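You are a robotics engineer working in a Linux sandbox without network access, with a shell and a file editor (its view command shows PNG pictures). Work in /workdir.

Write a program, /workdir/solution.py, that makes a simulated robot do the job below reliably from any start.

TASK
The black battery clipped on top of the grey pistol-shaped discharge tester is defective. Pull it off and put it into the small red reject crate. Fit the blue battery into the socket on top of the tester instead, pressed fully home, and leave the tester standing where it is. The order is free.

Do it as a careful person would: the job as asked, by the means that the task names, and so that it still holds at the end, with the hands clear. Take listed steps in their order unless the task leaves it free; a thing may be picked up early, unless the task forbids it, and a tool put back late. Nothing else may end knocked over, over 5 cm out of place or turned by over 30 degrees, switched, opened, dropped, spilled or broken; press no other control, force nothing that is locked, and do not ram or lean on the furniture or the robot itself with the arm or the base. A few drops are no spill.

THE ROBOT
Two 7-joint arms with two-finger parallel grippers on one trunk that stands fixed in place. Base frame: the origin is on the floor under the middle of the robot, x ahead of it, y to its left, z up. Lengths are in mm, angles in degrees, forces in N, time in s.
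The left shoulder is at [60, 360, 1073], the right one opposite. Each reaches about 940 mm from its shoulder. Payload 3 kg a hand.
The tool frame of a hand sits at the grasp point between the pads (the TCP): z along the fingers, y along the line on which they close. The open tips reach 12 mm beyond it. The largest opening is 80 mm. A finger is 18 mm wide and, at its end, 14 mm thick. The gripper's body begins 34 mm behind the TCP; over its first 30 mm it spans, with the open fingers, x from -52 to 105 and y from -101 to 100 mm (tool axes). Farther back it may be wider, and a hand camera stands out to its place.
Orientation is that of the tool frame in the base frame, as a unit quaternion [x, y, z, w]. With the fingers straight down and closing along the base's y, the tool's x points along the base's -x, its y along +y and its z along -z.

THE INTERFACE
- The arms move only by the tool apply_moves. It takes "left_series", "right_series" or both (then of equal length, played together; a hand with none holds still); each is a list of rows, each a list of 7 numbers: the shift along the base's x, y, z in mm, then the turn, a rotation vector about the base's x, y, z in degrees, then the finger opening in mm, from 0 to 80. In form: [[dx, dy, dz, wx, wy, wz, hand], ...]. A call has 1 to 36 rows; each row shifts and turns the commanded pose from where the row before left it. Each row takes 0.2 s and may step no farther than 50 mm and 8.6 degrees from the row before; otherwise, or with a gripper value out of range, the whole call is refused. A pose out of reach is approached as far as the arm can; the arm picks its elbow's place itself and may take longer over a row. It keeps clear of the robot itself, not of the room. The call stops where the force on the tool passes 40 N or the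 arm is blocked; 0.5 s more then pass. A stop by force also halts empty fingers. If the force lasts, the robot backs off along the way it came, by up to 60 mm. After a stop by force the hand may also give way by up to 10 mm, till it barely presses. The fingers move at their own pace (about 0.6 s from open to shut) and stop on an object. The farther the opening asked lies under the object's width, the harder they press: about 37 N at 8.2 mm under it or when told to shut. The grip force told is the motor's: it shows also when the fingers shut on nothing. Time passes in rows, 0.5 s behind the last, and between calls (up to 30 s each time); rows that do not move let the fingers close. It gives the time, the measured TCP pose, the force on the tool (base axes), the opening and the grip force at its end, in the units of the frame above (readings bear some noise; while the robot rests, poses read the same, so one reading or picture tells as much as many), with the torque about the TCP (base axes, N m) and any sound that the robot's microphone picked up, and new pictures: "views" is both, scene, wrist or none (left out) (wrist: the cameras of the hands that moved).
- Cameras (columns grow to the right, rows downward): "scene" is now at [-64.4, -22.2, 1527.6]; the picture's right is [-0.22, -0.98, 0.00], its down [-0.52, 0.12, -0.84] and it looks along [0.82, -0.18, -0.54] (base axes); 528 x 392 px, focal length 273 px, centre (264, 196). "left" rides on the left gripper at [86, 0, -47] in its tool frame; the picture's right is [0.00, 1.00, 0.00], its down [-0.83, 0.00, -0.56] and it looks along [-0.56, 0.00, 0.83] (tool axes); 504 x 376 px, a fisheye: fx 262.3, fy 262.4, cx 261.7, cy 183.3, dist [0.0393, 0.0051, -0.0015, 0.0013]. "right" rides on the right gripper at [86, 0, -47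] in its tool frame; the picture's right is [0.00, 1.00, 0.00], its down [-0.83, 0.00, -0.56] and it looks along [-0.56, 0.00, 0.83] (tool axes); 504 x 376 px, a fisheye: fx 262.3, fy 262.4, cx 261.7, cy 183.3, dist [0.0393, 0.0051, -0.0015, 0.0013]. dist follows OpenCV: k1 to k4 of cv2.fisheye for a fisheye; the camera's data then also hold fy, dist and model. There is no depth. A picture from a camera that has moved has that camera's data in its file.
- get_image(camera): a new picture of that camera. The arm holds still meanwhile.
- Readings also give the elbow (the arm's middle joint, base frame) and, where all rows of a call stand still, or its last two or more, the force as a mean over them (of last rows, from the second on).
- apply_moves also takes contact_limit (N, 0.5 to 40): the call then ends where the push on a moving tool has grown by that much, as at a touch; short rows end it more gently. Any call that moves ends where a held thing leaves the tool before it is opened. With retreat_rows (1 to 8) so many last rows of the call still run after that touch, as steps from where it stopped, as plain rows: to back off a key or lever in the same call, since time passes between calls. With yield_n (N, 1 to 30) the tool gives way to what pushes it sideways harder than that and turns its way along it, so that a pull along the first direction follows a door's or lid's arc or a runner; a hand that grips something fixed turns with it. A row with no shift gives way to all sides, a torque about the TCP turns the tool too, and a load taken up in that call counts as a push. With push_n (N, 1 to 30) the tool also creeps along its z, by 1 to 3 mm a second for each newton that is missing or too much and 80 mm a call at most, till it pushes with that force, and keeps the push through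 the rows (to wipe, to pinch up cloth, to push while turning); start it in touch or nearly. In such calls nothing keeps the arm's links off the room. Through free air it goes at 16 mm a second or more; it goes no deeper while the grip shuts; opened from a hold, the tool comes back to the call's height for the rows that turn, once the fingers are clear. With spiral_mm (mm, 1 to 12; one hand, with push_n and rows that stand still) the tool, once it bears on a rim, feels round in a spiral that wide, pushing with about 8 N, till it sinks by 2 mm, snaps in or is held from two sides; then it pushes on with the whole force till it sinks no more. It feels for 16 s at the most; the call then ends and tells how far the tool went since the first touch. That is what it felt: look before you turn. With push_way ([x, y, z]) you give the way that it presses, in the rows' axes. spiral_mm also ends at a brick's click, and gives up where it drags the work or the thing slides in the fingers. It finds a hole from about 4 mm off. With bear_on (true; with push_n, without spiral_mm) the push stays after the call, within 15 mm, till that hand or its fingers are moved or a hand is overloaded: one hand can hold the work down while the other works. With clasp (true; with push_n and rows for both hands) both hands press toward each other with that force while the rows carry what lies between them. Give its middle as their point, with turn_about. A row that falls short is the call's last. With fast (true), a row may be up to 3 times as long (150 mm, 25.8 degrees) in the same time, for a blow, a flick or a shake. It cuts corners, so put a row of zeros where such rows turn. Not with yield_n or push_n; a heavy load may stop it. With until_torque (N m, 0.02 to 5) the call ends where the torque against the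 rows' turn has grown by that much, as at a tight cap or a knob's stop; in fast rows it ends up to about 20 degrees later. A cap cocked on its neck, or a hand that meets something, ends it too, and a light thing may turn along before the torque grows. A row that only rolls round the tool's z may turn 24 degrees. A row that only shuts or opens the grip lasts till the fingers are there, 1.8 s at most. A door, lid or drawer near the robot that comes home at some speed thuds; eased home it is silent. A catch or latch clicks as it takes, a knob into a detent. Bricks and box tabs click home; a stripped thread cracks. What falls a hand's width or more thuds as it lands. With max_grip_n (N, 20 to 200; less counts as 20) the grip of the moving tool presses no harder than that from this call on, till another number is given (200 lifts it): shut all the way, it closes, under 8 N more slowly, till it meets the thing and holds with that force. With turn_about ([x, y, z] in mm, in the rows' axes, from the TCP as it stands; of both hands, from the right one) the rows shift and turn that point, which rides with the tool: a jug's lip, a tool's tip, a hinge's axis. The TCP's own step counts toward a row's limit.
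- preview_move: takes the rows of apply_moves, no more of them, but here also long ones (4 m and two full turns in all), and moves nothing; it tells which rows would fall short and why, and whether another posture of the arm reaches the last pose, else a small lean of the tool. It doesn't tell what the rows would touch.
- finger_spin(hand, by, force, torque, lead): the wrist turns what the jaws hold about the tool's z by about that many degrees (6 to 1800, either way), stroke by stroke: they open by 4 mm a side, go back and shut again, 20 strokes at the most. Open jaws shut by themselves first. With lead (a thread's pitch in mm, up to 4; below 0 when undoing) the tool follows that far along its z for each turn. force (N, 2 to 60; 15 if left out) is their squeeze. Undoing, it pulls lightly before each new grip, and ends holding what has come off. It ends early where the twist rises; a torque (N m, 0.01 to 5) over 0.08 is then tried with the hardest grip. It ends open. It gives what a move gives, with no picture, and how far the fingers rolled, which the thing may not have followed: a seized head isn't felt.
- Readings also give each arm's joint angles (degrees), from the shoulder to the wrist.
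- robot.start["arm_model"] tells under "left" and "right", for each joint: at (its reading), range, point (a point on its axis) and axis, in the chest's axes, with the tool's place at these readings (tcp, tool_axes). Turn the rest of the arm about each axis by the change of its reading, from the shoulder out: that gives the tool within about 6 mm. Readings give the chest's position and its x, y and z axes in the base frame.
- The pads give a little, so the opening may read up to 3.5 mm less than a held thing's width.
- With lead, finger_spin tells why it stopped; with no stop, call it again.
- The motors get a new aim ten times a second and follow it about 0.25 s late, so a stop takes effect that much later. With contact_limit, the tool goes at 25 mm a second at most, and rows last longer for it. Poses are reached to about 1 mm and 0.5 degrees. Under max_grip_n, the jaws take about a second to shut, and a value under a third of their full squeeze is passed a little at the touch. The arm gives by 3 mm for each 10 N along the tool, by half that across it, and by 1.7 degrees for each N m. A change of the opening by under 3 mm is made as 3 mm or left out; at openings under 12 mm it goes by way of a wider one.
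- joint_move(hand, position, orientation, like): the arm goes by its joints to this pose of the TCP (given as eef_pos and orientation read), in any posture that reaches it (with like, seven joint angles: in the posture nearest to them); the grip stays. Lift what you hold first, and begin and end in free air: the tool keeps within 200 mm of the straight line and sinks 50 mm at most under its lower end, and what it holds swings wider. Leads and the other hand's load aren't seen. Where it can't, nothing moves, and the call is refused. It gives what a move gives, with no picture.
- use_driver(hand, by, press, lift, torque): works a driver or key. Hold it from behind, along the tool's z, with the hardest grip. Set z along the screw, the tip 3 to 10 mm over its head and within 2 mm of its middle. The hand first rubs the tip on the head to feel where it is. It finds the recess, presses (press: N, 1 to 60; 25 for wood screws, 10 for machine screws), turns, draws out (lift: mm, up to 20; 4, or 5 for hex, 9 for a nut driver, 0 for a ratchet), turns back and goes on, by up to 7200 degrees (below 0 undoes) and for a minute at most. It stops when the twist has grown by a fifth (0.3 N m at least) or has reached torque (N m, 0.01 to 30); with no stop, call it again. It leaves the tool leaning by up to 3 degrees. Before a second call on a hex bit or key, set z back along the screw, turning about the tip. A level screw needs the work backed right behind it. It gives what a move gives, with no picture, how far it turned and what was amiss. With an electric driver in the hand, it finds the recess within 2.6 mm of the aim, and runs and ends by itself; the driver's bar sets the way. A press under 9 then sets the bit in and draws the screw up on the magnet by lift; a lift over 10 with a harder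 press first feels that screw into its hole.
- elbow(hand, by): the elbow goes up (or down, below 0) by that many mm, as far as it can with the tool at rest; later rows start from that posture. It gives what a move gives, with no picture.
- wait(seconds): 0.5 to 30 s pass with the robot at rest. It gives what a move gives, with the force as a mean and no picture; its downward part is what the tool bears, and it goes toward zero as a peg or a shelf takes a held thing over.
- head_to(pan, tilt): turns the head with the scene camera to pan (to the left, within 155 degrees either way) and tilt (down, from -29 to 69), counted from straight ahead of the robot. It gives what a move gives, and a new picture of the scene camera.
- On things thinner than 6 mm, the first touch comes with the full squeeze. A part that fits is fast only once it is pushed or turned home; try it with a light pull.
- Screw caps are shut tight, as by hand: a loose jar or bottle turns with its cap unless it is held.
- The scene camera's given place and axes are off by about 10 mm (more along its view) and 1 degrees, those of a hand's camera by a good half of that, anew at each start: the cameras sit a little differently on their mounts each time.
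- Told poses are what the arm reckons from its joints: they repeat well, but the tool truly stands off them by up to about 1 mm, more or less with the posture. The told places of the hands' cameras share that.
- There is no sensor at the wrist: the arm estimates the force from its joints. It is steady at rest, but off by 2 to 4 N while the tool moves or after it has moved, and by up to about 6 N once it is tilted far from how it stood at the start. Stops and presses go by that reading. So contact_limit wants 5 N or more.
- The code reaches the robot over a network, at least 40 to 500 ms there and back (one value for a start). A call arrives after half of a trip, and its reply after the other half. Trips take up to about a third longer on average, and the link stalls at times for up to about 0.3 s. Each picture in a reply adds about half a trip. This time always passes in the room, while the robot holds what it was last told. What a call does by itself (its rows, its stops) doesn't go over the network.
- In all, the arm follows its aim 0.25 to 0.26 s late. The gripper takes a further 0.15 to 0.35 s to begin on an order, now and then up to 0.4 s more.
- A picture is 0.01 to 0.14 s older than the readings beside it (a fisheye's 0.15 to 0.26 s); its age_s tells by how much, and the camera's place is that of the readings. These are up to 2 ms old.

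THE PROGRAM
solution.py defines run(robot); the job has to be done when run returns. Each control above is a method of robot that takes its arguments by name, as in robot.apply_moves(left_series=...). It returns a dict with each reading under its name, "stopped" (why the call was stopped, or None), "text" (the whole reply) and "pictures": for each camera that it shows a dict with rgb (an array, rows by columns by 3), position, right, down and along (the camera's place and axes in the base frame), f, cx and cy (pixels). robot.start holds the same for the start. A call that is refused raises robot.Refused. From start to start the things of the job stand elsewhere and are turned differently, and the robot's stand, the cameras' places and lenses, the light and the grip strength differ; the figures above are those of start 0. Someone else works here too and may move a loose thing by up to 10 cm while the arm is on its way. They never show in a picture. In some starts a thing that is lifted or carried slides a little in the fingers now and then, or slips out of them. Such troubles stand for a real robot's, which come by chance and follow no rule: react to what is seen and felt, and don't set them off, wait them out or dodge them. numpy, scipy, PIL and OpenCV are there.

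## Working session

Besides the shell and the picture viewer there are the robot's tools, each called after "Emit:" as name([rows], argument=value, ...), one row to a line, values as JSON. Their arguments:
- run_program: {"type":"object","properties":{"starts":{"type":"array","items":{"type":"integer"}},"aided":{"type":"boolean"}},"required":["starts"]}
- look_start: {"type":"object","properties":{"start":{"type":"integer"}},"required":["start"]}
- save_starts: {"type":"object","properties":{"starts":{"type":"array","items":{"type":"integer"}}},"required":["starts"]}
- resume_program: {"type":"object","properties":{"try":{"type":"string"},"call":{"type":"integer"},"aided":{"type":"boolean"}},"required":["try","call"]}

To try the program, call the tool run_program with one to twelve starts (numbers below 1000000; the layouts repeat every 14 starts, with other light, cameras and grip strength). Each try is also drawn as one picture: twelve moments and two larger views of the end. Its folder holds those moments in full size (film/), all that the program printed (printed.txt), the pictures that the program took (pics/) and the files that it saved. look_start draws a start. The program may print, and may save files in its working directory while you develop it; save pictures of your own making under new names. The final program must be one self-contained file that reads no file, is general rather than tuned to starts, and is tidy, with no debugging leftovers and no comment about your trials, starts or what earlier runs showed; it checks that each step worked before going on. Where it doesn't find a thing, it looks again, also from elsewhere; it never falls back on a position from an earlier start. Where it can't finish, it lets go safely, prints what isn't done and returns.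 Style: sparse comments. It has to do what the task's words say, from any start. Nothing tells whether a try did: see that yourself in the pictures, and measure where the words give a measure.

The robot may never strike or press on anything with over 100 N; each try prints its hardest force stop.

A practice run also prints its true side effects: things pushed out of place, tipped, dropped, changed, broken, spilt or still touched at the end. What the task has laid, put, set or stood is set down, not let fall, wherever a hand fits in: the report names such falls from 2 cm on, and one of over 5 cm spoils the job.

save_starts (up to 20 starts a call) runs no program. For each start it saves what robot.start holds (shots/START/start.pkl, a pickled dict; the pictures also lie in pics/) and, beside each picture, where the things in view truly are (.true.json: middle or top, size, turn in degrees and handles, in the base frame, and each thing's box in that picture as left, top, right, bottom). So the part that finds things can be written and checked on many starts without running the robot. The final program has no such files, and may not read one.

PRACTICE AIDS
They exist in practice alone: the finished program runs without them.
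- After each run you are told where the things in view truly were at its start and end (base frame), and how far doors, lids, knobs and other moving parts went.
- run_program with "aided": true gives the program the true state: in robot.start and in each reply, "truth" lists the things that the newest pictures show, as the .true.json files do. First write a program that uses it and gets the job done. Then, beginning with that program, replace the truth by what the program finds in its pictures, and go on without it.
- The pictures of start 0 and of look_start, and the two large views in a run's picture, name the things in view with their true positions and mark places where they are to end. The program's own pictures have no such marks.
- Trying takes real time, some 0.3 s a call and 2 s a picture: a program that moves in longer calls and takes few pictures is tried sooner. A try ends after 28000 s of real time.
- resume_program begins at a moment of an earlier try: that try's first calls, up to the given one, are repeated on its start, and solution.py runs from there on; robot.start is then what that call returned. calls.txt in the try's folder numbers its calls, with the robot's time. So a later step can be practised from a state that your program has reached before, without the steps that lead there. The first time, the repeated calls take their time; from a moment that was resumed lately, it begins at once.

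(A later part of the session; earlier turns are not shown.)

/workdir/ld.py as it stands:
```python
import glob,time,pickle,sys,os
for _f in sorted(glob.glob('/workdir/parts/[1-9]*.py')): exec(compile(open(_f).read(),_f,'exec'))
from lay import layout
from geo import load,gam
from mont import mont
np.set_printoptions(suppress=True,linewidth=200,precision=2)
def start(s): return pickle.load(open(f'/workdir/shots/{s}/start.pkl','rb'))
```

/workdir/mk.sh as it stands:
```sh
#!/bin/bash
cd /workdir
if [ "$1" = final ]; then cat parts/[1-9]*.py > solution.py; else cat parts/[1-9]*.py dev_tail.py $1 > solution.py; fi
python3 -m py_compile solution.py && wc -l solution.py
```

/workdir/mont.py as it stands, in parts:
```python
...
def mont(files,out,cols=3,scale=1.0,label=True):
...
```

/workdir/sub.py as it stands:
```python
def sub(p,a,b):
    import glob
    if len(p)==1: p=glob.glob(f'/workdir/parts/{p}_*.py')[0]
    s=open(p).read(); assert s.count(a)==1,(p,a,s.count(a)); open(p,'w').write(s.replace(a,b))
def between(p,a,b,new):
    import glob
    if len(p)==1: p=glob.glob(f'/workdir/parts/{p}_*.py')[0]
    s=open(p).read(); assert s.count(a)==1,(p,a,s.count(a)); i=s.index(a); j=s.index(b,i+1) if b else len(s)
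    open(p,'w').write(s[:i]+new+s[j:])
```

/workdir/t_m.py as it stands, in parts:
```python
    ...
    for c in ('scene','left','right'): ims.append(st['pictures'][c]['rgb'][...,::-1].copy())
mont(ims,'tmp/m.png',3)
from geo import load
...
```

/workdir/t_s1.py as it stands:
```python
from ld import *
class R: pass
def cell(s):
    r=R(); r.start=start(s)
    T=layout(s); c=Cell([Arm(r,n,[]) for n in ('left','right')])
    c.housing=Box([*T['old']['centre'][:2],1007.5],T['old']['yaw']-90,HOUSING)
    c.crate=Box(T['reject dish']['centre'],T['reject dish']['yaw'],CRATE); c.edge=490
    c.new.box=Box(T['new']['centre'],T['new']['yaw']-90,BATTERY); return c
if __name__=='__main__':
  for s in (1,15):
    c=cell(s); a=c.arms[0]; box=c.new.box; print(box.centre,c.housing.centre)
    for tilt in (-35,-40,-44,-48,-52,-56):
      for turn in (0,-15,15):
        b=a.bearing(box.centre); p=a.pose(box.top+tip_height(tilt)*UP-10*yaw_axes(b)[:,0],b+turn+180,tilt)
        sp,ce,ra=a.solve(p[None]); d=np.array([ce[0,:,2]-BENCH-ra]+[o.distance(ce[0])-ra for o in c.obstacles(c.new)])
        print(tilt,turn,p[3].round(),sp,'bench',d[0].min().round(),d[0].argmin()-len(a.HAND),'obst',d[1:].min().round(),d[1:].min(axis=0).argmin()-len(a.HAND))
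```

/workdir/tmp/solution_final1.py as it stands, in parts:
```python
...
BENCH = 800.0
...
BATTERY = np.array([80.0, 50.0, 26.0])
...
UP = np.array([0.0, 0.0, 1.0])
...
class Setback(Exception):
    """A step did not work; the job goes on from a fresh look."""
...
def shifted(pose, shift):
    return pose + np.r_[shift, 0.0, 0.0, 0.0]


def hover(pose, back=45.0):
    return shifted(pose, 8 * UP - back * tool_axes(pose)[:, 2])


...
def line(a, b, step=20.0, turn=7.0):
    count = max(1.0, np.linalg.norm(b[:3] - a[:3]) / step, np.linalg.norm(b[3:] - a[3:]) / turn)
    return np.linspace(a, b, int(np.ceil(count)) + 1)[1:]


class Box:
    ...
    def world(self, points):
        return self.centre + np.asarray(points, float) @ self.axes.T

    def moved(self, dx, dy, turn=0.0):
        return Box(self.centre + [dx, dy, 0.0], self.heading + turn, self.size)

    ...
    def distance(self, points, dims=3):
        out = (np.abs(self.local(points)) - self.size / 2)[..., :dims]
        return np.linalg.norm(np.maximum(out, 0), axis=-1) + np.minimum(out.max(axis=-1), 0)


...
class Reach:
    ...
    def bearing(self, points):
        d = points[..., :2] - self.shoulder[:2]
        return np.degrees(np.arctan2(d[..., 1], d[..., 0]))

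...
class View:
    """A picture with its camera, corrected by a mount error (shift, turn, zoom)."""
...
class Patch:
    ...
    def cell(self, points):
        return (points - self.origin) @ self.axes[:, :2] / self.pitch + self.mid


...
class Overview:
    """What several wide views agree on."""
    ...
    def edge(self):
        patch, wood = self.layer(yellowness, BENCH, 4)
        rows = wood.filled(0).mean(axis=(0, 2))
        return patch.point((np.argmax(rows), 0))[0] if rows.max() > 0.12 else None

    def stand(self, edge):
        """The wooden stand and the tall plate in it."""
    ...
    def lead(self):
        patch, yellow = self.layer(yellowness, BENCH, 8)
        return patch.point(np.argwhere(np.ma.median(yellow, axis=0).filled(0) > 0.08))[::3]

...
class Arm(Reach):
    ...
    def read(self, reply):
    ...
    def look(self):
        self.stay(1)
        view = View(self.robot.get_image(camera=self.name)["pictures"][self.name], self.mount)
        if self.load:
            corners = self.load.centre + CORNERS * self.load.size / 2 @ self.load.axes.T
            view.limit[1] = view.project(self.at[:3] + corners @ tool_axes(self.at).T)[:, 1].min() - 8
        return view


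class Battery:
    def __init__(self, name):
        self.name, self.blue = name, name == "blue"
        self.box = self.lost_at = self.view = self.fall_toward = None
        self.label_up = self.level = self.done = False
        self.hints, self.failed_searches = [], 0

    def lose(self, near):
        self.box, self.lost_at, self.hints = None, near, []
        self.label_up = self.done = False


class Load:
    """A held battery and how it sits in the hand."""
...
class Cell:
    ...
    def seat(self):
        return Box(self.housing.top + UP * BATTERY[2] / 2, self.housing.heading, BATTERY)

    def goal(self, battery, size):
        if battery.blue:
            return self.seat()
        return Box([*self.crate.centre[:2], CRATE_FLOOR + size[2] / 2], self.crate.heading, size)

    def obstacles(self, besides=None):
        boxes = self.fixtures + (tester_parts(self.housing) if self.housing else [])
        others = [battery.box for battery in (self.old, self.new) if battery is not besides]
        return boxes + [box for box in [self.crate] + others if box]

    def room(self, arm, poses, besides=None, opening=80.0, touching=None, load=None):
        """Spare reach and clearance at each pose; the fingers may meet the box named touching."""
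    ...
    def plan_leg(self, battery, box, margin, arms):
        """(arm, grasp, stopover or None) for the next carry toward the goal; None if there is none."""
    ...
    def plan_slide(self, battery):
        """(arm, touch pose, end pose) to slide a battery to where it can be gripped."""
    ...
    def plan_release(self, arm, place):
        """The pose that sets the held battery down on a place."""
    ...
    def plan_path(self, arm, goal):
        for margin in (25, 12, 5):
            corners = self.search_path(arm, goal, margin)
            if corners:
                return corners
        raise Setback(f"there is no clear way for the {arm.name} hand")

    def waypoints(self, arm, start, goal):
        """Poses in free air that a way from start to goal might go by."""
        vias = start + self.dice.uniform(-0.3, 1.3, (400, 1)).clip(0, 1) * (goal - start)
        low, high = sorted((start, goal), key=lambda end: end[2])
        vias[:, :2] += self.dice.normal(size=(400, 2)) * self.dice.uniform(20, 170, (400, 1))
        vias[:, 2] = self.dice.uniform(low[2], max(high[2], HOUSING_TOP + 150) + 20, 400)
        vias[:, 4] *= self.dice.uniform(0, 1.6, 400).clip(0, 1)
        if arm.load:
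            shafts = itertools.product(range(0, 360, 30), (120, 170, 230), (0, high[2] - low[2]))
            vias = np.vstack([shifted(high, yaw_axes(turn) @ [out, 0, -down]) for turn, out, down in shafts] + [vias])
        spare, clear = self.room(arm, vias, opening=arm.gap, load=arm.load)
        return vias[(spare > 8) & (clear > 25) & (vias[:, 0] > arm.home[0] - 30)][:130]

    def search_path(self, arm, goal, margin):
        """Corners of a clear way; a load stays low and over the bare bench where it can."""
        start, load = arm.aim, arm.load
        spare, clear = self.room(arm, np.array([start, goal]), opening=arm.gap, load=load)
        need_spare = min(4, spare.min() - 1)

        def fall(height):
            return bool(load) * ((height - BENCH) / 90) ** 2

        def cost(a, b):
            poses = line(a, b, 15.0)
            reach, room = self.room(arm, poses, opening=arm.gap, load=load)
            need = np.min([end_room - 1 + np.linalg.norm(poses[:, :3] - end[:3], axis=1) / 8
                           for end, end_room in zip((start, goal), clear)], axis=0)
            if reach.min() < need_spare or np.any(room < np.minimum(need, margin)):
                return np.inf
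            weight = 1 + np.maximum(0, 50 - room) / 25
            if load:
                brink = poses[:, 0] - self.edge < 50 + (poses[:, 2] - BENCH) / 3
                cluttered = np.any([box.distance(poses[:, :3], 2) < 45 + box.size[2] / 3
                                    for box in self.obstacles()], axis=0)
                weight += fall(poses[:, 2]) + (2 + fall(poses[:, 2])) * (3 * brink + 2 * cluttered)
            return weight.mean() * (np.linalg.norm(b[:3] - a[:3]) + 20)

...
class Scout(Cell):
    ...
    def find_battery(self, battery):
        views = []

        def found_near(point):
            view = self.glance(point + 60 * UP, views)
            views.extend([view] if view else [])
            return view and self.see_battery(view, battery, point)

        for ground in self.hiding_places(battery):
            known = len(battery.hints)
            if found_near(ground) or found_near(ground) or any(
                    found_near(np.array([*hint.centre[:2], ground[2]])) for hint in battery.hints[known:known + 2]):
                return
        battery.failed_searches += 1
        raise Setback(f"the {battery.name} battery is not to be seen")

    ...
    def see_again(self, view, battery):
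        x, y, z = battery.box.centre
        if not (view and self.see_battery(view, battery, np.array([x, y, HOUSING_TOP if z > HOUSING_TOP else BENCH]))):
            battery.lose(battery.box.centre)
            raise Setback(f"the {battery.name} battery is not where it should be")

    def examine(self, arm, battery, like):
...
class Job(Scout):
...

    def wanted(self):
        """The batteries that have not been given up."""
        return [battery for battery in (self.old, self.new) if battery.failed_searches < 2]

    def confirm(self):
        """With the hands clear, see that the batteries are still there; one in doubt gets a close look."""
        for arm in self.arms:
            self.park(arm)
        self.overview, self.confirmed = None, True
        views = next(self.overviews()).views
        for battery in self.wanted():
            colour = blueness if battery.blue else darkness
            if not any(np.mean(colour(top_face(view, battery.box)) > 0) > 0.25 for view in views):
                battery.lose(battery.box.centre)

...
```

```bash
cd /workdir && python3 - <<'EOF'
from sub import *
sub('6','''    def waypoints(self, arm, start, goal):''','''    def workable_area(self):
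        """Spots over and around the bench, and whether the fingers could get at a battery lying there."""
        spots = np.array(list(itertools.product(np.arange(-300, 700, 40) + self.edge, np.arange(-560, 700, 40),
                                                [BENCH + BATTERY[2] + 10])))
        workable = np.zeros(len(spots), bool)
        for arm, (turn, tilt) in itertools.product(self.arms, ((0, 0), (0, 30), (-80, 25), (80, 25), (180, -40))):
            poses = np.column_stack([spots, arm.bearing(spots) - arm.side * turn, np.tile((tilt, 0), (len(spots), 1))])
            workable |= np.minimum(*self.room(arm, poses, opening=10.0)) > 8
        return spots, workable & (spots[:, 0] > self.edge)

    def waypoints(self, arm, start, goal):''')
sub('6','''        """Corners of a clear way; a load stays low and over the bare bench where it can."""
        start, load = arm.aim, arm.load
''','''        """Corners of a clear way; a load stays low and over bare bench within reach where it can."""
        start, load = arm.aim, arm.load
        spots, workable = self.workable_area() if load else (None, None)
''')
sub('6','''                brink = poses[:, 0] - self.edge < 50 + (poses[:, 2] - BENCH) / 3
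''','''                aside = np.linalg.norm(poses[:, None, :2] - spots[:, :2], axis=2) / (15 + (poses[:, 2:3] - BENCH) / 8)
                nearness = (1 + aside ** 2) ** -2
                remote = nearness @ ~workable / nearness.sum(axis=1)
''')
sub('6','''weight += fall(poses[:, 2]) + (2 + fall(poses[:, 2])) * (3 * brink + 2 * cluttered)''','''weight += fall(poses[:, 2]) + (2 + fall(poses[:, 2])) * 2 * cluttered + 400 * remote''')
EOF
cat > t_risk.py <<'EOF'
from t_s1 import *
import re
old={}
exec(open('tmp/solution_final1.py').read(),old)
ims=[]; tot=np.zeros(2)
for s in range(14):
    c=cell(s); c.old.box=c.seat()
    ov=Overview([View(p) for p in start(s)['pictures'].values()]); c.edge=ov.edge(); c.fixtures,c.lead=ov.stand(c.edge),ov.lead()
    im=np.full((330,480,3),255,np.uint8); px=lambda p:(int((520-p[1])/2),int((1060-p[0])/2))
    t0=time.time(); spots,ok=c.workable_area(); dt=time.time()-t0
    for p,o in zip(spots,ok):
        if not o: cv2.rectangle(im,px(p+20),px(p-20),(200,200,255),-1)
    for o in c.obstacles(): cv2.polylines(im,[np.int32([px(o.world(o.size/2*[a,b,0])) for a,b in((1,1),(1,-1),(-1,-1),(-1,1))])],True,(90,90,90))
    out=[]
    for b in (c.old,c.new):
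        for k in range(4):
            leg=c.plan_leg(b,b.box,5.,c.arms)
            if leg is None:
                sl=c.plan_slide(b); b.box=b.box.moved(*(sl[2]-sl[1])[:2]); continue
            a,p,stop=leg
            a.load=Load(b,p); a.gap=50; a.aim=hover(shifted(p,7*UP),20); g=stop or c.goal(b,BATTERY); b.box=None
            q=c.plan_release(a,g); w=hover(q,35) if stop else shifted(hover(q),(0 if b.blue else 22)*UP)
            spots,ok=c.workable_area(); r=[]
            for j,path in enumerate((old['Cell'].search_path(c,a,w,25) or old['Cell'].search_path(c,a,w,12),c.plan_path(a,w))):
                P=np.vstack([line(u,v,5.,100) for u,v in zip([a.aim]+path,path)])
                n=(1+(np.linalg.norm(P[:,None,:2]-spots[:,:2],axis=2)/(10+(P[:,2:3]-BENCH)/8))**2)**-2
                risk=(n@~ok/n.sum(1))*(c.housing.distance(P[:,:3],2)>0)*(c.crate.distance(P[:,:3],2)>30); r.append(risk.sum()*5)
                for u in P: cv2.circle(im,px(u),1+int((u[2]-850)/120)*j,(170,170,170) if j==0 else (255,80,0) if b.blue else (0,0,0),-1)
            tot+=r; out.append(f'{b.name} {r[0]:.0f}>{r[1]:.0f}')
            a.load=None; b.box=g
            if not stop: break
    print(s,round(dt,2),*out,flush=True); cv2.putText(im,str(s),(5,20),0,.7,(0,120,0),2); ims.append(im)
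print(tot); mont(ims,'tmp/m.png',4)
EOF
python3 t_risk.py
```

```text
0 0.45 black 72>69 blue 72>62
1 0.46 black 73>72 blue 75>61
2 0.45 black 53>43 blue 49>40
3 0.45 black 55>55 blue 49>48
4 0.44 black 127>51 blue 78>58
5 0.47 black 177>106 blue 164>85
6 0.45 black 43>50 black 7>12 blue 34>25
7 0.45 black 121>89 blue 42>39
8 0.46 black 55>55 black 11>6 blue 51>52
9 0.45 black 132>51 blue 184>52
10 0.46 black 55>54 blue 35>36
11 0.47 black 48>50 blue 39>29
12 0.49 black 48>48 blue 46>43
13 0.51 black 165>115 blue 128>92
[2286.89 1648.23]
```

View /workdir/tmp/m.png

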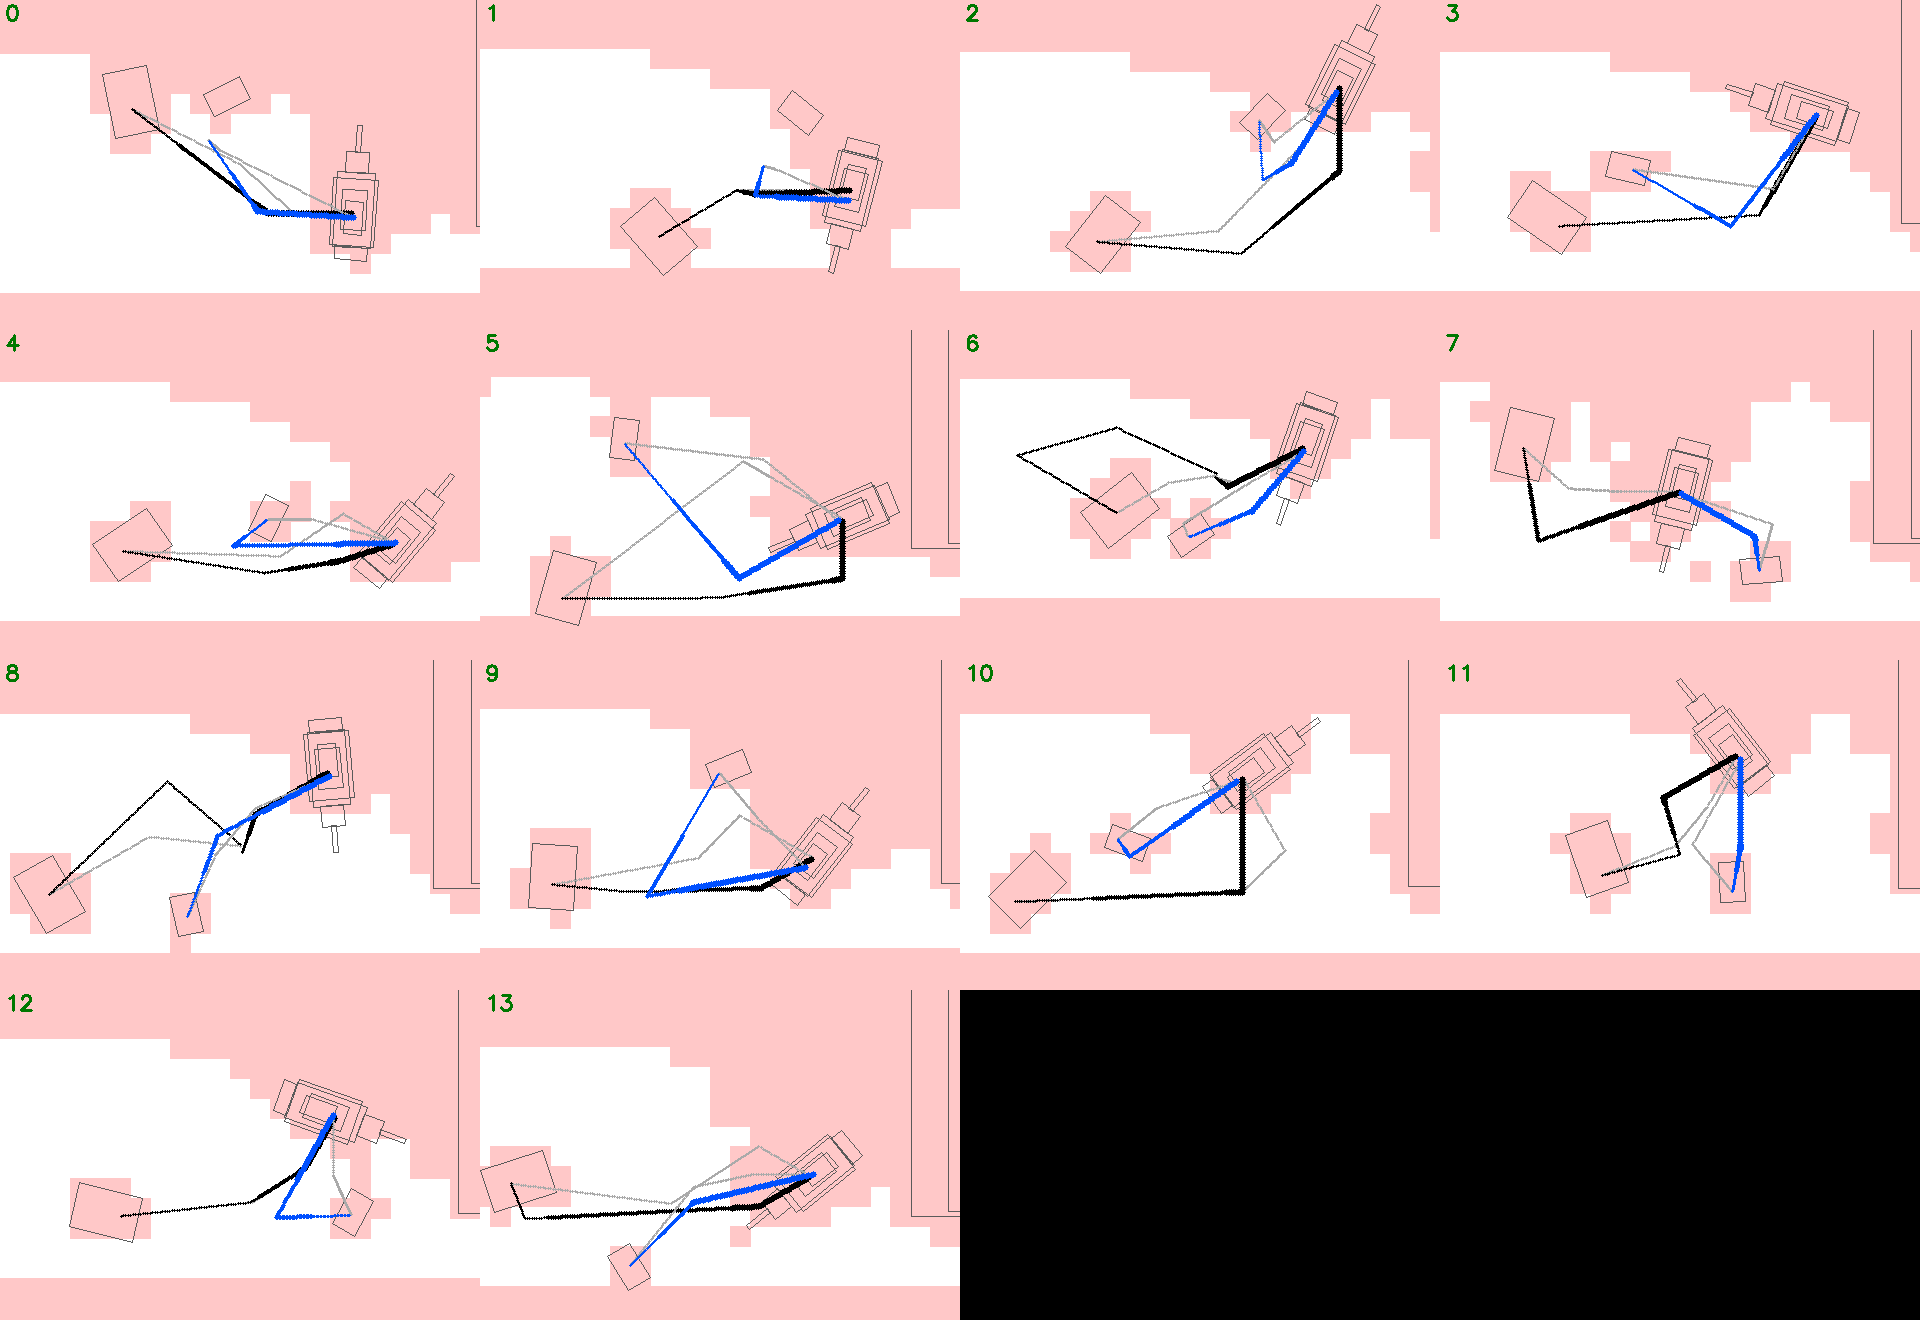

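```bash
cd /workdir && python3 - <<'EOF'
from sub import *
between('6','    def workable_area(self):','    def waypoints','''    def hazards(self):
        """Spots over and around the bench, and how bad a fall there is: out of reach 1, onto the floor 2."""
        spots = np.array(list(itertools.product(np.arange(-300, 700, 40) + self.edge, np.arange(-560, 700, 40),
                                                [BENCH + 55])))
        reached = np.zeros(len(spots), bool)
        for arm, (turn, tilt) in itertools.product(self.arms, ((0, 0), (0, 30), (-80, 25), (80, 25), (180, -40))):
            poses = np.column_stack([spots, arm.bearing(spots) - arm.side * turn, np.tile((tilt, 0), (len(spots), 1))])
            spare, clear = self.room(arm, poses, opening=10.0)
            reached |= (spare > 15) & (clear > 0)
        return spots, np.where(spots[:, 0] > self.edge, ~reached, 2.0)

''')
sub('6','spots, workable = self.workable_area() if','spots, hazards = self.hazards() if')
sub('6','remote = nearness @ ~workable /','hazard = nearness @ hazards /')
sub('6','400 * remote','120 * hazard')
s=open('t_risk.py').read().replace('spots,ok=c.workable_area()','spots,hz=c.hazards(); ok=hz==0'); open('t_risk.py','w').write(s)
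EOF
python3 t_risk.py
```

```text
0 0.48 black 48>47 blue 63>51
1 0.54 black 38>38 blue 41>37
2 0.53 black 37>40 blue 47>38
3 0.55 black 47>47 blue 45>45
4 0.53 black 79>53 blue 65>50
5 0.52 black 224>57 blue 181>86
6 0.53 black 41>44 black 1>1 blue 36>43
7 0.49 black 72>65 blue 40>38
8 0.5 black 32>32 black 1>1 blue 30>31
9 0.54 black 102>41 blue 131>71
10 0.61 black 31>30 blue 28>21
11 0.63 black 25>25 blue 25>25
12 0.62 black 28>28 blue 29>27
13 0.55 black 119>79 blue 94>88
[1781.98 1279.32]
```

View /workdir/tmp/m.png

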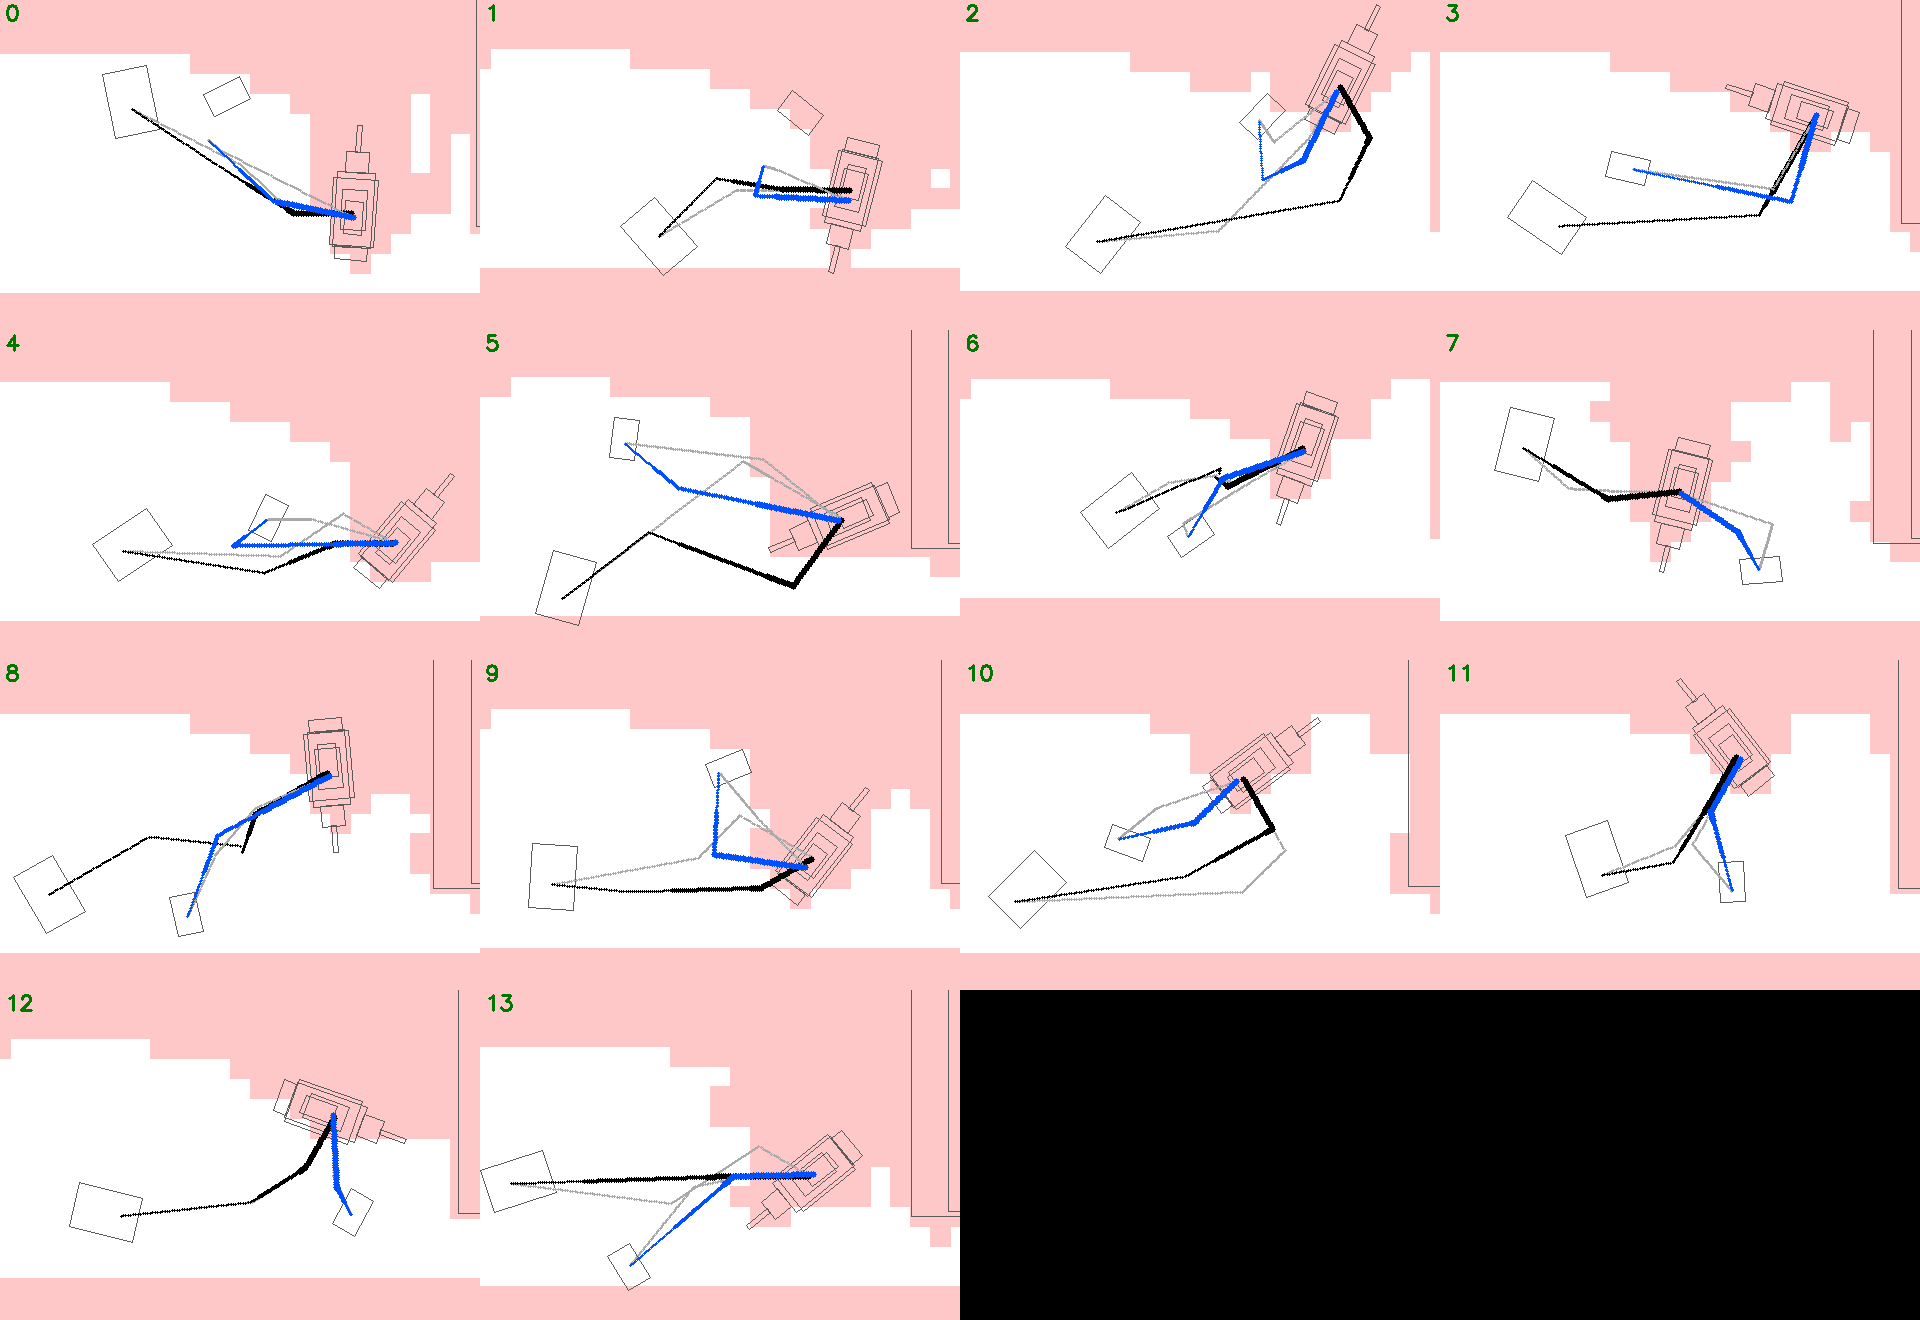

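```bash
cd /workdir && python3 - <<'EOF'
from sub import *
sub('5','self.hints, self.failed_searches = [], 0','self.hints, self.patience = [], 4')
sub('7','battery.failed_searches += 1','battery.patience -= 2')
sub('8','''            battery.lose(battery.box.centre)
            raise Setback(f"the {battery.name} battery is out of reach")''','''            battery.lose(battery.box.centre)
            battery.patience -= 1
            raise Setback(f"the {battery.name} battery is out of reach")''')
between('8','    def wanted(self):','    def confirm','''    def wanted(self):
        """The batteries that have not been given up; the blue one has no place while the black one is clipped on."""
        if self.old.patience <= 0 and "pop" not in " ".join(self.sounds):
            return []
        return [battery for battery in (self.old, self.new) if battery.patience > 0]

''')
EOF
./mk.sh final && python3 lint.py && ./mk.sh
```

```text
1518 solution.py
attrs never read set()
long [] trailing []
1617 solution.py
```

Emit:
run_program(starts=[411,416,417,418,419,420,421,422,423,424,425,429])

```text
start 411: the program ran to its end; ended at 183 s after 111 calls; force stops 0; side effects: none; picture: runs/030_start411/film.png
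truly, at the start (base frame, mm): contact discharge gun middle [667.0, -172.0, 925.0], turned -157.0 degrees; battery pack middle [686.0, -215.0, 1063.0], turned -157.0 degrees; reject dish middle [544.0, 348.0, 815.0], turned 164.0 degrees; battery pack middle [842.0, 231.0, 813.0], turned 83.0 degrees; discharge gun voltage dial middle [708.0, -300.0, 986.0], turned to 0.0 degrees (shut 0.0, open 180.0)
truly, at the end (base frame, mm): contact discharge gun middle [672.0, -169.0, 925.0], turned -157.0 degrees; battery pack middle [545.0, 348.0, 817.0], turned -106.0 degrees; reject dish middle [544.0, 348.0, 815.0], turned 164.0 degrees; battery pack middle [690.0, -212.0, 1063.0], turned 22.0 degrees
truly, parts that move: discharge gun voltage dial turns from 0 (shut) to 180 (open) degrees: 0 at the start, 0 to 0 on the way, 0 at the end
END True True

start 416: the program ran to its end; ended at 193 s after 117 calls; force stops 0; side effects: none; picture: runs/030_start416/film.png
truly, at the start (base frame, mm): contact discharge gun middle [868.0, -101.0, 925.0], turned 37.0 degrees; battery pack middle [840.0, -64.0, 1063.0], turned 37.0 degrees; reject dish middle [601.0, 385.0, 815.0], turned 135.0 degrees; battery pack middle [694.0, 185.0, 813.0], turned 160.0 degrees; discharge gun voltage dial middle [799.0, 13.0, 986.0], turned to 0.0 degrees (shut 0.0, open 180.0); discharge gun power switch middle [770.0, -6.0, 981.0], turned to -0.0 degrees (shut 0.0, open 48.0)
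truly, at the end (base frame, mm): contact discharge gun middle [868.0, -100.0, 925.0], turned 37.0 degrees; battery pack middle [602.0, 383.0, 817.0], turned 45.0 degrees; reject dish middle [601.0, 385.0, 815.0], turned 135.0 degrees; battery pack middle [840.0, -63.0, 1063.0], turned -143.0 degrees
truly, parts that move: discharge gun voltage dial turns from 0 (shut) to 180 (open) degrees: 0 at the start, 0 to 0 on the way, 0 at the end; discharge gun power switch turns from 0 (shut) to 48 (open) degrees: -0 at the start, -0 to -0 on the way, -0 at the end; contact discharge gun trigger slides from 0 (shut) to 6 (open) mm: -0 at the start, -0 to -0 on the way, -0 at the end
Setback: the blue battery slipped out of the fingers.
END True True

start 417: the program ran to its end; ended at 153 s after 96 calls; force stops 0; side effects: none; picture: runs/030_start417/film.png
truly, at the start (base frame, mm): contact discharge gun middle [924.0, -33.0, 925.0], turned 128.0 degrees; battery pack middle [887.0, -61.0, 1063.0], turned 128.0 degrees; reject dish middle [662.0, 206.0, 815.0], turned -161.0 degrees; battery pack middle [616.0, -64.0, 813.0], turned -86.0 degrees; discharge gun voltage dial middle [810.0, -103.0, 986.0], turned to 0.0 degrees (shut 0.0, open 180.0); discharge gun power switch middle [830.0, -132.0, 981.0], turned to -0.0 degrees (shut 0.0, open 48.0)
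truly, at the end (base frame, mm): contact discharge gun middle [922.0, -32.0, 925.0], turned 127.0 degrees; battery pack middle [669.0, 208.0, 817.0], turned 109.0 degrees; reject dish middle [662.0, 206.0, 815.0], turned -161.0 degrees; battery pack middle [885.0, -61.0, 1063.0], turned -53.0 degrees
truly, parts that move: discharge gun voltage dial turns from 0 (shut) to 180 (open) degrees: 0 at the start, 0 to 0 on the way, 0 at the end; discharge gun power switch turns from 0 (shut) to 48 (open) degrees: -0 at the start, -0 to -0 on the way, -0 at the end; contact discharge gun trigger slides from 0 (shut) to 6 (open) mm: -0 at the start, -0 to -0 on the way, -0 at the end
END True True

start 418: the program ran to its end; ended at 200 s after 112 calls; force stops 0; side effects: none; picture: runs/030_start418/film.png
truly, at the start (base frame, mm): contact discharge gun middle [799.0, -176.0, 925.0], turned -20.0 degrees; battery pack middle [815.0, -132.0, 1063.0], turned -20.0 degrees; reject dish middle [615.0, 308.0, 815.0], turned 76.0 degrees; battery pack middle [615.0, -186.0, 813.0], turned 61.0 degrees
truly, at the end (base frame, mm): contact discharge gun middle [799.0, -176.0, 925.0], turned -20.0 degrees; battery pack middle [615.0, 310.0, 817.0], turned -14.0 degrees; reject dish middle [614.0, 308.0, 815.0], turned 76.0 degrees; battery pack middle [815.0, -132.0, 1063.0], turned 161.0 degrees
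truly, parts that move: discharge gun power switch turns from 0 (shut) to 48 (open) degrees: -0 at the start, -0 to -0 on the way, -0 at the end; discharge gun voltage dial turns from 0 (shut) to 180 (open) degrees: 0 at the start, 0 to 0 on the way, 0 at the end; contact discharge gun trigger slides from 0 (shut) to 6 (open) mm: -0 at the start, -0 to -0 on the way, -0 at the end
Setback: the blue battery has been moved.
END True True

start 419: the program ran to its end; ended at 196 s after 113 calls; force stops 0; side effects: none; picture: runs/030_start419/film.png
truly, at the start (base frame, mm): contact discharge gun middle [662.0, -111.0, 925.0], turned -141.0 degrees; battery pack middle [691.0, -147.0, 1063.0], turned -141.0 degrees; reject dish middle [677.0, 443.0, 815.0], turned 108.0 degrees; battery pack middle [506.0, 222.0, 813.0], turned -59.0 degrees; discharge gun voltage dial middle [734.0, -224.0, 986.0], turned to 0.0 degrees (shut 0.0, open 180.0)
truly, at the end (base frame, mm): contact discharge gun middle [662.0, -110.0, 925.0], turned -141.0 degrees; battery pack middle [677.0, 444.0, 817.0], turned -163.0 degrees; reject dish middle [677.0, 444.0, 815.0], turned 108.0 degrees; battery pack middle [691.0, -147.0, 1063.0], turned -141.0 degrees
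truly, parts that move: discharge gun voltage dial turns from 0 (shut) to 180 (open) degrees: 0 at the start, 0 to 0 on the way, 0 at the end; discharge gun power switch turns from 0 (shut) to 48 (open) degrees: -0 at the start, -0 to -0 on the way, -0 at the end
END True True

start 420: the program ran to its end; ended at 203 s after 135 calls; force stops 0; side effects: none; picture: runs/030_start420/film.png
truly, at the start (base frame, mm): contact discharge gun middle [686.0, -192.0, 925.0], turned 86.0 degrees; battery pack middle [640.0, -188.0, 1063.0], turned 86.0 degrees; reject dish middle [856.0, 258.0, 815.0], turned 11.0 degrees; battery pack middle [867.0, 66.0, 813.0], turned 26.0 degrees; discharge gun power switch middle [550.0, -202.0, 981.0], turned to -0.0 degrees (shut 0.0, open 48.0); discharge gun voltage dial middle [555.0, -167.0, 986.0], turned to 0.0 degrees (shut 0.0, open 180.0)
truly, at the end (base frame, mm): contact discharge gun middle [687.0, -182.0, 925.0], turned 86.0 degrees; battery pack middle [859.0, 258.0, 817.0], turned 100.0 degrees; reject dish middle [856.0, 258.0, 815.0], turned 11.0 degrees; battery pack middle [641.0, -179.0, 1063.0], turned -94.0 degrees; discharge gun power switch middle [551.0, -193.0, 981.0], turned to -0.0 degrees (shut 0.0, open 48.0); discharge gun voltage dial middle [555.0, -159.0, 986.0], turned to 0.0 degrees (shut 0.0, open 180.0)
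truly, parts that move: discharge gun power switch turns from 0 (shut) to 48 (open) degrees: -0 at the start, -0 to -0 on the way, -0 at the end; discharge gun voltage dial turns from 0 (shut) to 180 (open) degrees: 0 at the start, 0 to 0 on the way, 0 at the end; contact discharge gun trigger slides from 0 (shut) to 6 (open) mm: -0 at the start, -0 to -0 on the way, -0 at the end
Setback: the blue battery slipped out of the fingers.
END True True

start 421: the program ran to its end; ended at 280 s after 172 calls; force stops 0; side effects: none; picture: runs/030_start421/film.png
truly, at the start (base frame, mm): contact discharge gun middle [634.0, -212.0, 925.0], turned -104.0 degrees; battery pack middle [679.0, -223.0, 1063.0], turned -104.0 degrees; reject dish middle [587.0, 162.0, 815.0], turned 41.0 degrees; battery pack middle [834.0, -121.0, 813.0], turned 142.0 degrees
truly, at the end (base frame, mm): contact discharge gun middle [634.0, -211.0, 925.0], turned -104.0 degrees; battery pack middle [588.0, 163.0, 817.0], turned -49.0 degrees; reject dish middle [587.0, 162.0, 815.0], turned 41.0 degrees; battery pack middle [679.0, -222.0, 1063.0], turned -104.0 degrees
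truly, parts that move: contact discharge gun trigger slides from 0 (shut) to 6 (open) mm: -0 at the start, -0 to -0 on the way, -0 at the end; discharge gun voltage dial turns from 0 (shut) to 180 (open) degrees: 0 at the start, 0 to 0 on the way, 0 at the end; discharge gun power switch turns from 0 (shut) to 48 (open) degrees: -0 at the start, -0 to -0 on the way, -0 at the end
END True True

start 422: the program ran to its end; ended at 207 s after 126 calls; force stops 0; side effects: none; picture: runs/030_start422/film.png
truly, at the start (base frame, mm): contact discharge gun middle [938.0, -263.0, 925.0], turned 64.0 degrees; battery pack middle [896.0, -243.0, 1063.0], turned 64.0 degrees; reject dish middle [591.0, 234.0, 815.0], turned 142.0 degrees; battery pack middle [827.0, -85.0, 813.0], turned 46.0 degrees
truly, at the end (base frame, mm): contact discharge gun middle [937.0, -263.0, 925.0], turned 64.0 degrees; battery pack middle [592.0, 233.0, 817.0], turned 50.0 degrees; reject dish middle [591.0, 234.0, 815.0], turned 141.0 degrees; battery pack middle [896.0, -242.0, 1063.0], turned 63.0 degrees
truly, parts that move: discharge gun voltage dial turns from 0 (shut) to 180 (open) degrees: 0 at the start, 0 to 0 on the way, 0 at the end; discharge gun power switch turns from 0 (shut) to 48 (open) degrees: -0 at the start, -0 to -0 on the way, -0 at the end; contact discharge gun trigger slides from 0 (shut) to 6 (open) mm: -0 at the start, -0 to -0 on the way, -0 at the end
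Setback: the black battery slipped out of the fingers.
END True True

start 423: the program ran to its end; ended at 210 s after 108 calls; force stops 0; side effects: none; picture: runs/030_start423/film.png
truly, at the start (base frame, mm): contact discharge gun middle [849.0, -170.0, 925.0], turned 162.0 degrees; battery pack middle [835.0, -214.0, 1063.0], turned 162.0 degrees; reject dish middle [625.0, 306.0, 815.0], turned 56.0 degrees; battery pack middle [723.0, 144.0, 813.0], turned -13.0 degrees
truly, at the end (base frame, mm): contact discharge gun middle [849.0, -171.0, 925.0], turned 162.0 degrees; battery pack middle [627.0, 309.0, 817.0], turned 147.0 degrees; reject dish middle [625.0, 306.0, 815.0], turned 56.0 degrees; battery pack middle [834.0, -215.0, 1063.0], turned -19.0 degrees
truly, parts that move: discharge gun voltage dial turns from 0 (shut) to 180 (open) degrees: 0 at the start, 0 to 0 on the way, 0 at the end; contact discharge gun trigger slides from 0 (shut) to 6 (open) mm: -0 at the start, -0 to -0 on the way, -0 at the end; discharge gun power switch turns from 0 (shut) to 48 (open) degrees: -0 at the start, -0 to -0 on the way, -0 at the end
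END True True

start 424: the program ran to its end; ended at 202 s after 112 calls; force stops 0; side effects: none; picture: runs/030_start424/film.png
truly, at the start (base frame, mm): contact discharge gun middle [676.0, -307.0, 925.0], turned 50.0 degrees; battery pack middle [640.0, -277.0, 1063.0], turned 50.0 degrees; reject dish middle [630.0, 255.0, 815.0], turned 124.0 degrees; battery pack middle [684.0, -17.0, 813.0], turned -115.0 degrees; discharge gun power switch middle [558.0, -236.0, 981.0], turned to -0.0 degrees (shut 0.0, open 48.0); discharge gun voltage dial middle [582.0, -211.0, 986.0], turned to 0.0 degrees (shut 0.0, open 180.0)
truly, at the end (base frame, mm): contact discharge gun middle [676.0, -306.0, 925.0], turned 50.0 degrees; battery pack middle [627.0, 259.0, 817.0], turned 34.0 degrees; reject dish middle [629.0, 255.0, 815.0], turned 125.0 degrees; battery pack middle [640.0, -277.0, 1063.0], turned -130.0 degrees; discharge gun power switch middle [558.0, -236.0, 981.0], turned to -0.0 degrees (shut 0.0, open 48.0); discharge gun voltage dial middle [582.0, -210.0, 986.0], turned to 0.0 degrees (shut 0.0, open 180.0)
truly, parts that move: discharge gun power switch turns from 0 (shut) to 48 (open) degrees: -0 at the start, -0 to -0 on the way, -0 at the end; discharge gun voltage dial turns from 0 (shut) to 180 (open) degrees: 0 at the start, 0 to 0 on the way, 0 at the end; contact discharge gun trigger slides from 0 (shut) to 6 (open) mm: -0 at the start, -0 to -0 on the way, -0 at the end
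END True True

start 425: the program ran to its end; ended at 190 s after 101 calls; force stops 0; side effects: none; picture: runs/030_start425/film.png
truly, at the start (base frame, mm): contact discharge gun middle [668.0, -172.0, 925.0], turned -157.0 degrees; battery pack middle [686.0, -215.0, 1063.0], turned -157.0 degrees; reject dish middle [544.0, 348.0, 815.0], turned 164.0 degrees; battery pack middle [842.0, 231.0, 813.0], turned 83.0 degrees
truly, at the end (base frame, mm): contact discharge gun middle [668.0, -173.0, 925.0], turned -156.0 degrees; battery pack middle [543.0, 349.0, 817.0], turned -105.0 degrees; reject dish middle [544.0, 349.0, 815.0], turned 164.0 degrees; battery pack middle [687.0, -216.0, 1063.0], turned 24.0 degrees
truly, parts that move: discharge gun voltage dial turns from 0 (shut) to 180 (open) degrees: 0 at the start, 0 to 0 on the way, 0 at the end; discharge gun power switch turns from 0 (shut) to 48 (open) degrees: -0 at the start, -0 to -0 on the way, -0 at the end
END True True

start 429: the program ran to its end; ended at 161 s after 106 calls; force stops 0; side effects: none; picture: runs/030_start429/film.png
truly, at the start (base frame, mm): contact discharge gun middle [706.0, -179.0, 925.0], turned 53.0 degrees; battery pack middle [669.0, -151.0, 1063.0], turned 53.0 degrees; reject dish middle [626.0, 374.0, 815.0], turned -4.0 degrees; battery pack middle [843.0, 23.0, 813.0], turned -158.0 degrees; discharge gun power switch middle [586.0, -114.0, 981.0], turned to -0.0 degrees (shut 0.0, open 48.0); discharge gun voltage dial middle [609.0, -87.0, 986.0], turned to 0.0 degrees (shut 0.0, open 180.0)
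truly, at the end (base frame, mm): contact discharge gun middle [707.0, -179.0, 925.0], turned 53.0 degrees; battery pack middle [632.0, 373.0, 817.0], turned 87.0 degrees; reject dish middle [626.0, 374.0, 815.0], turned -4.0 degrees; battery pack middle [670.0, -150.0, 1063.0], turned -128.0 degrees
truly, parts that move: discharge gun power switch turns from 0 (shut) to 48 (open) degrees: -0 at the start, -0 to -0 on the way, -0 at the end; discharge gun voltage dial turns from 0 (shut) to 180 (open) degrees: 0 at the start, 0 to 0 on the way, 0 at the end; contact discharge gun trigger slides from 0 (shut) to 6 (open) mm: -0 at the start, -0 to -0 on the way, -0 at the end
END True True
```

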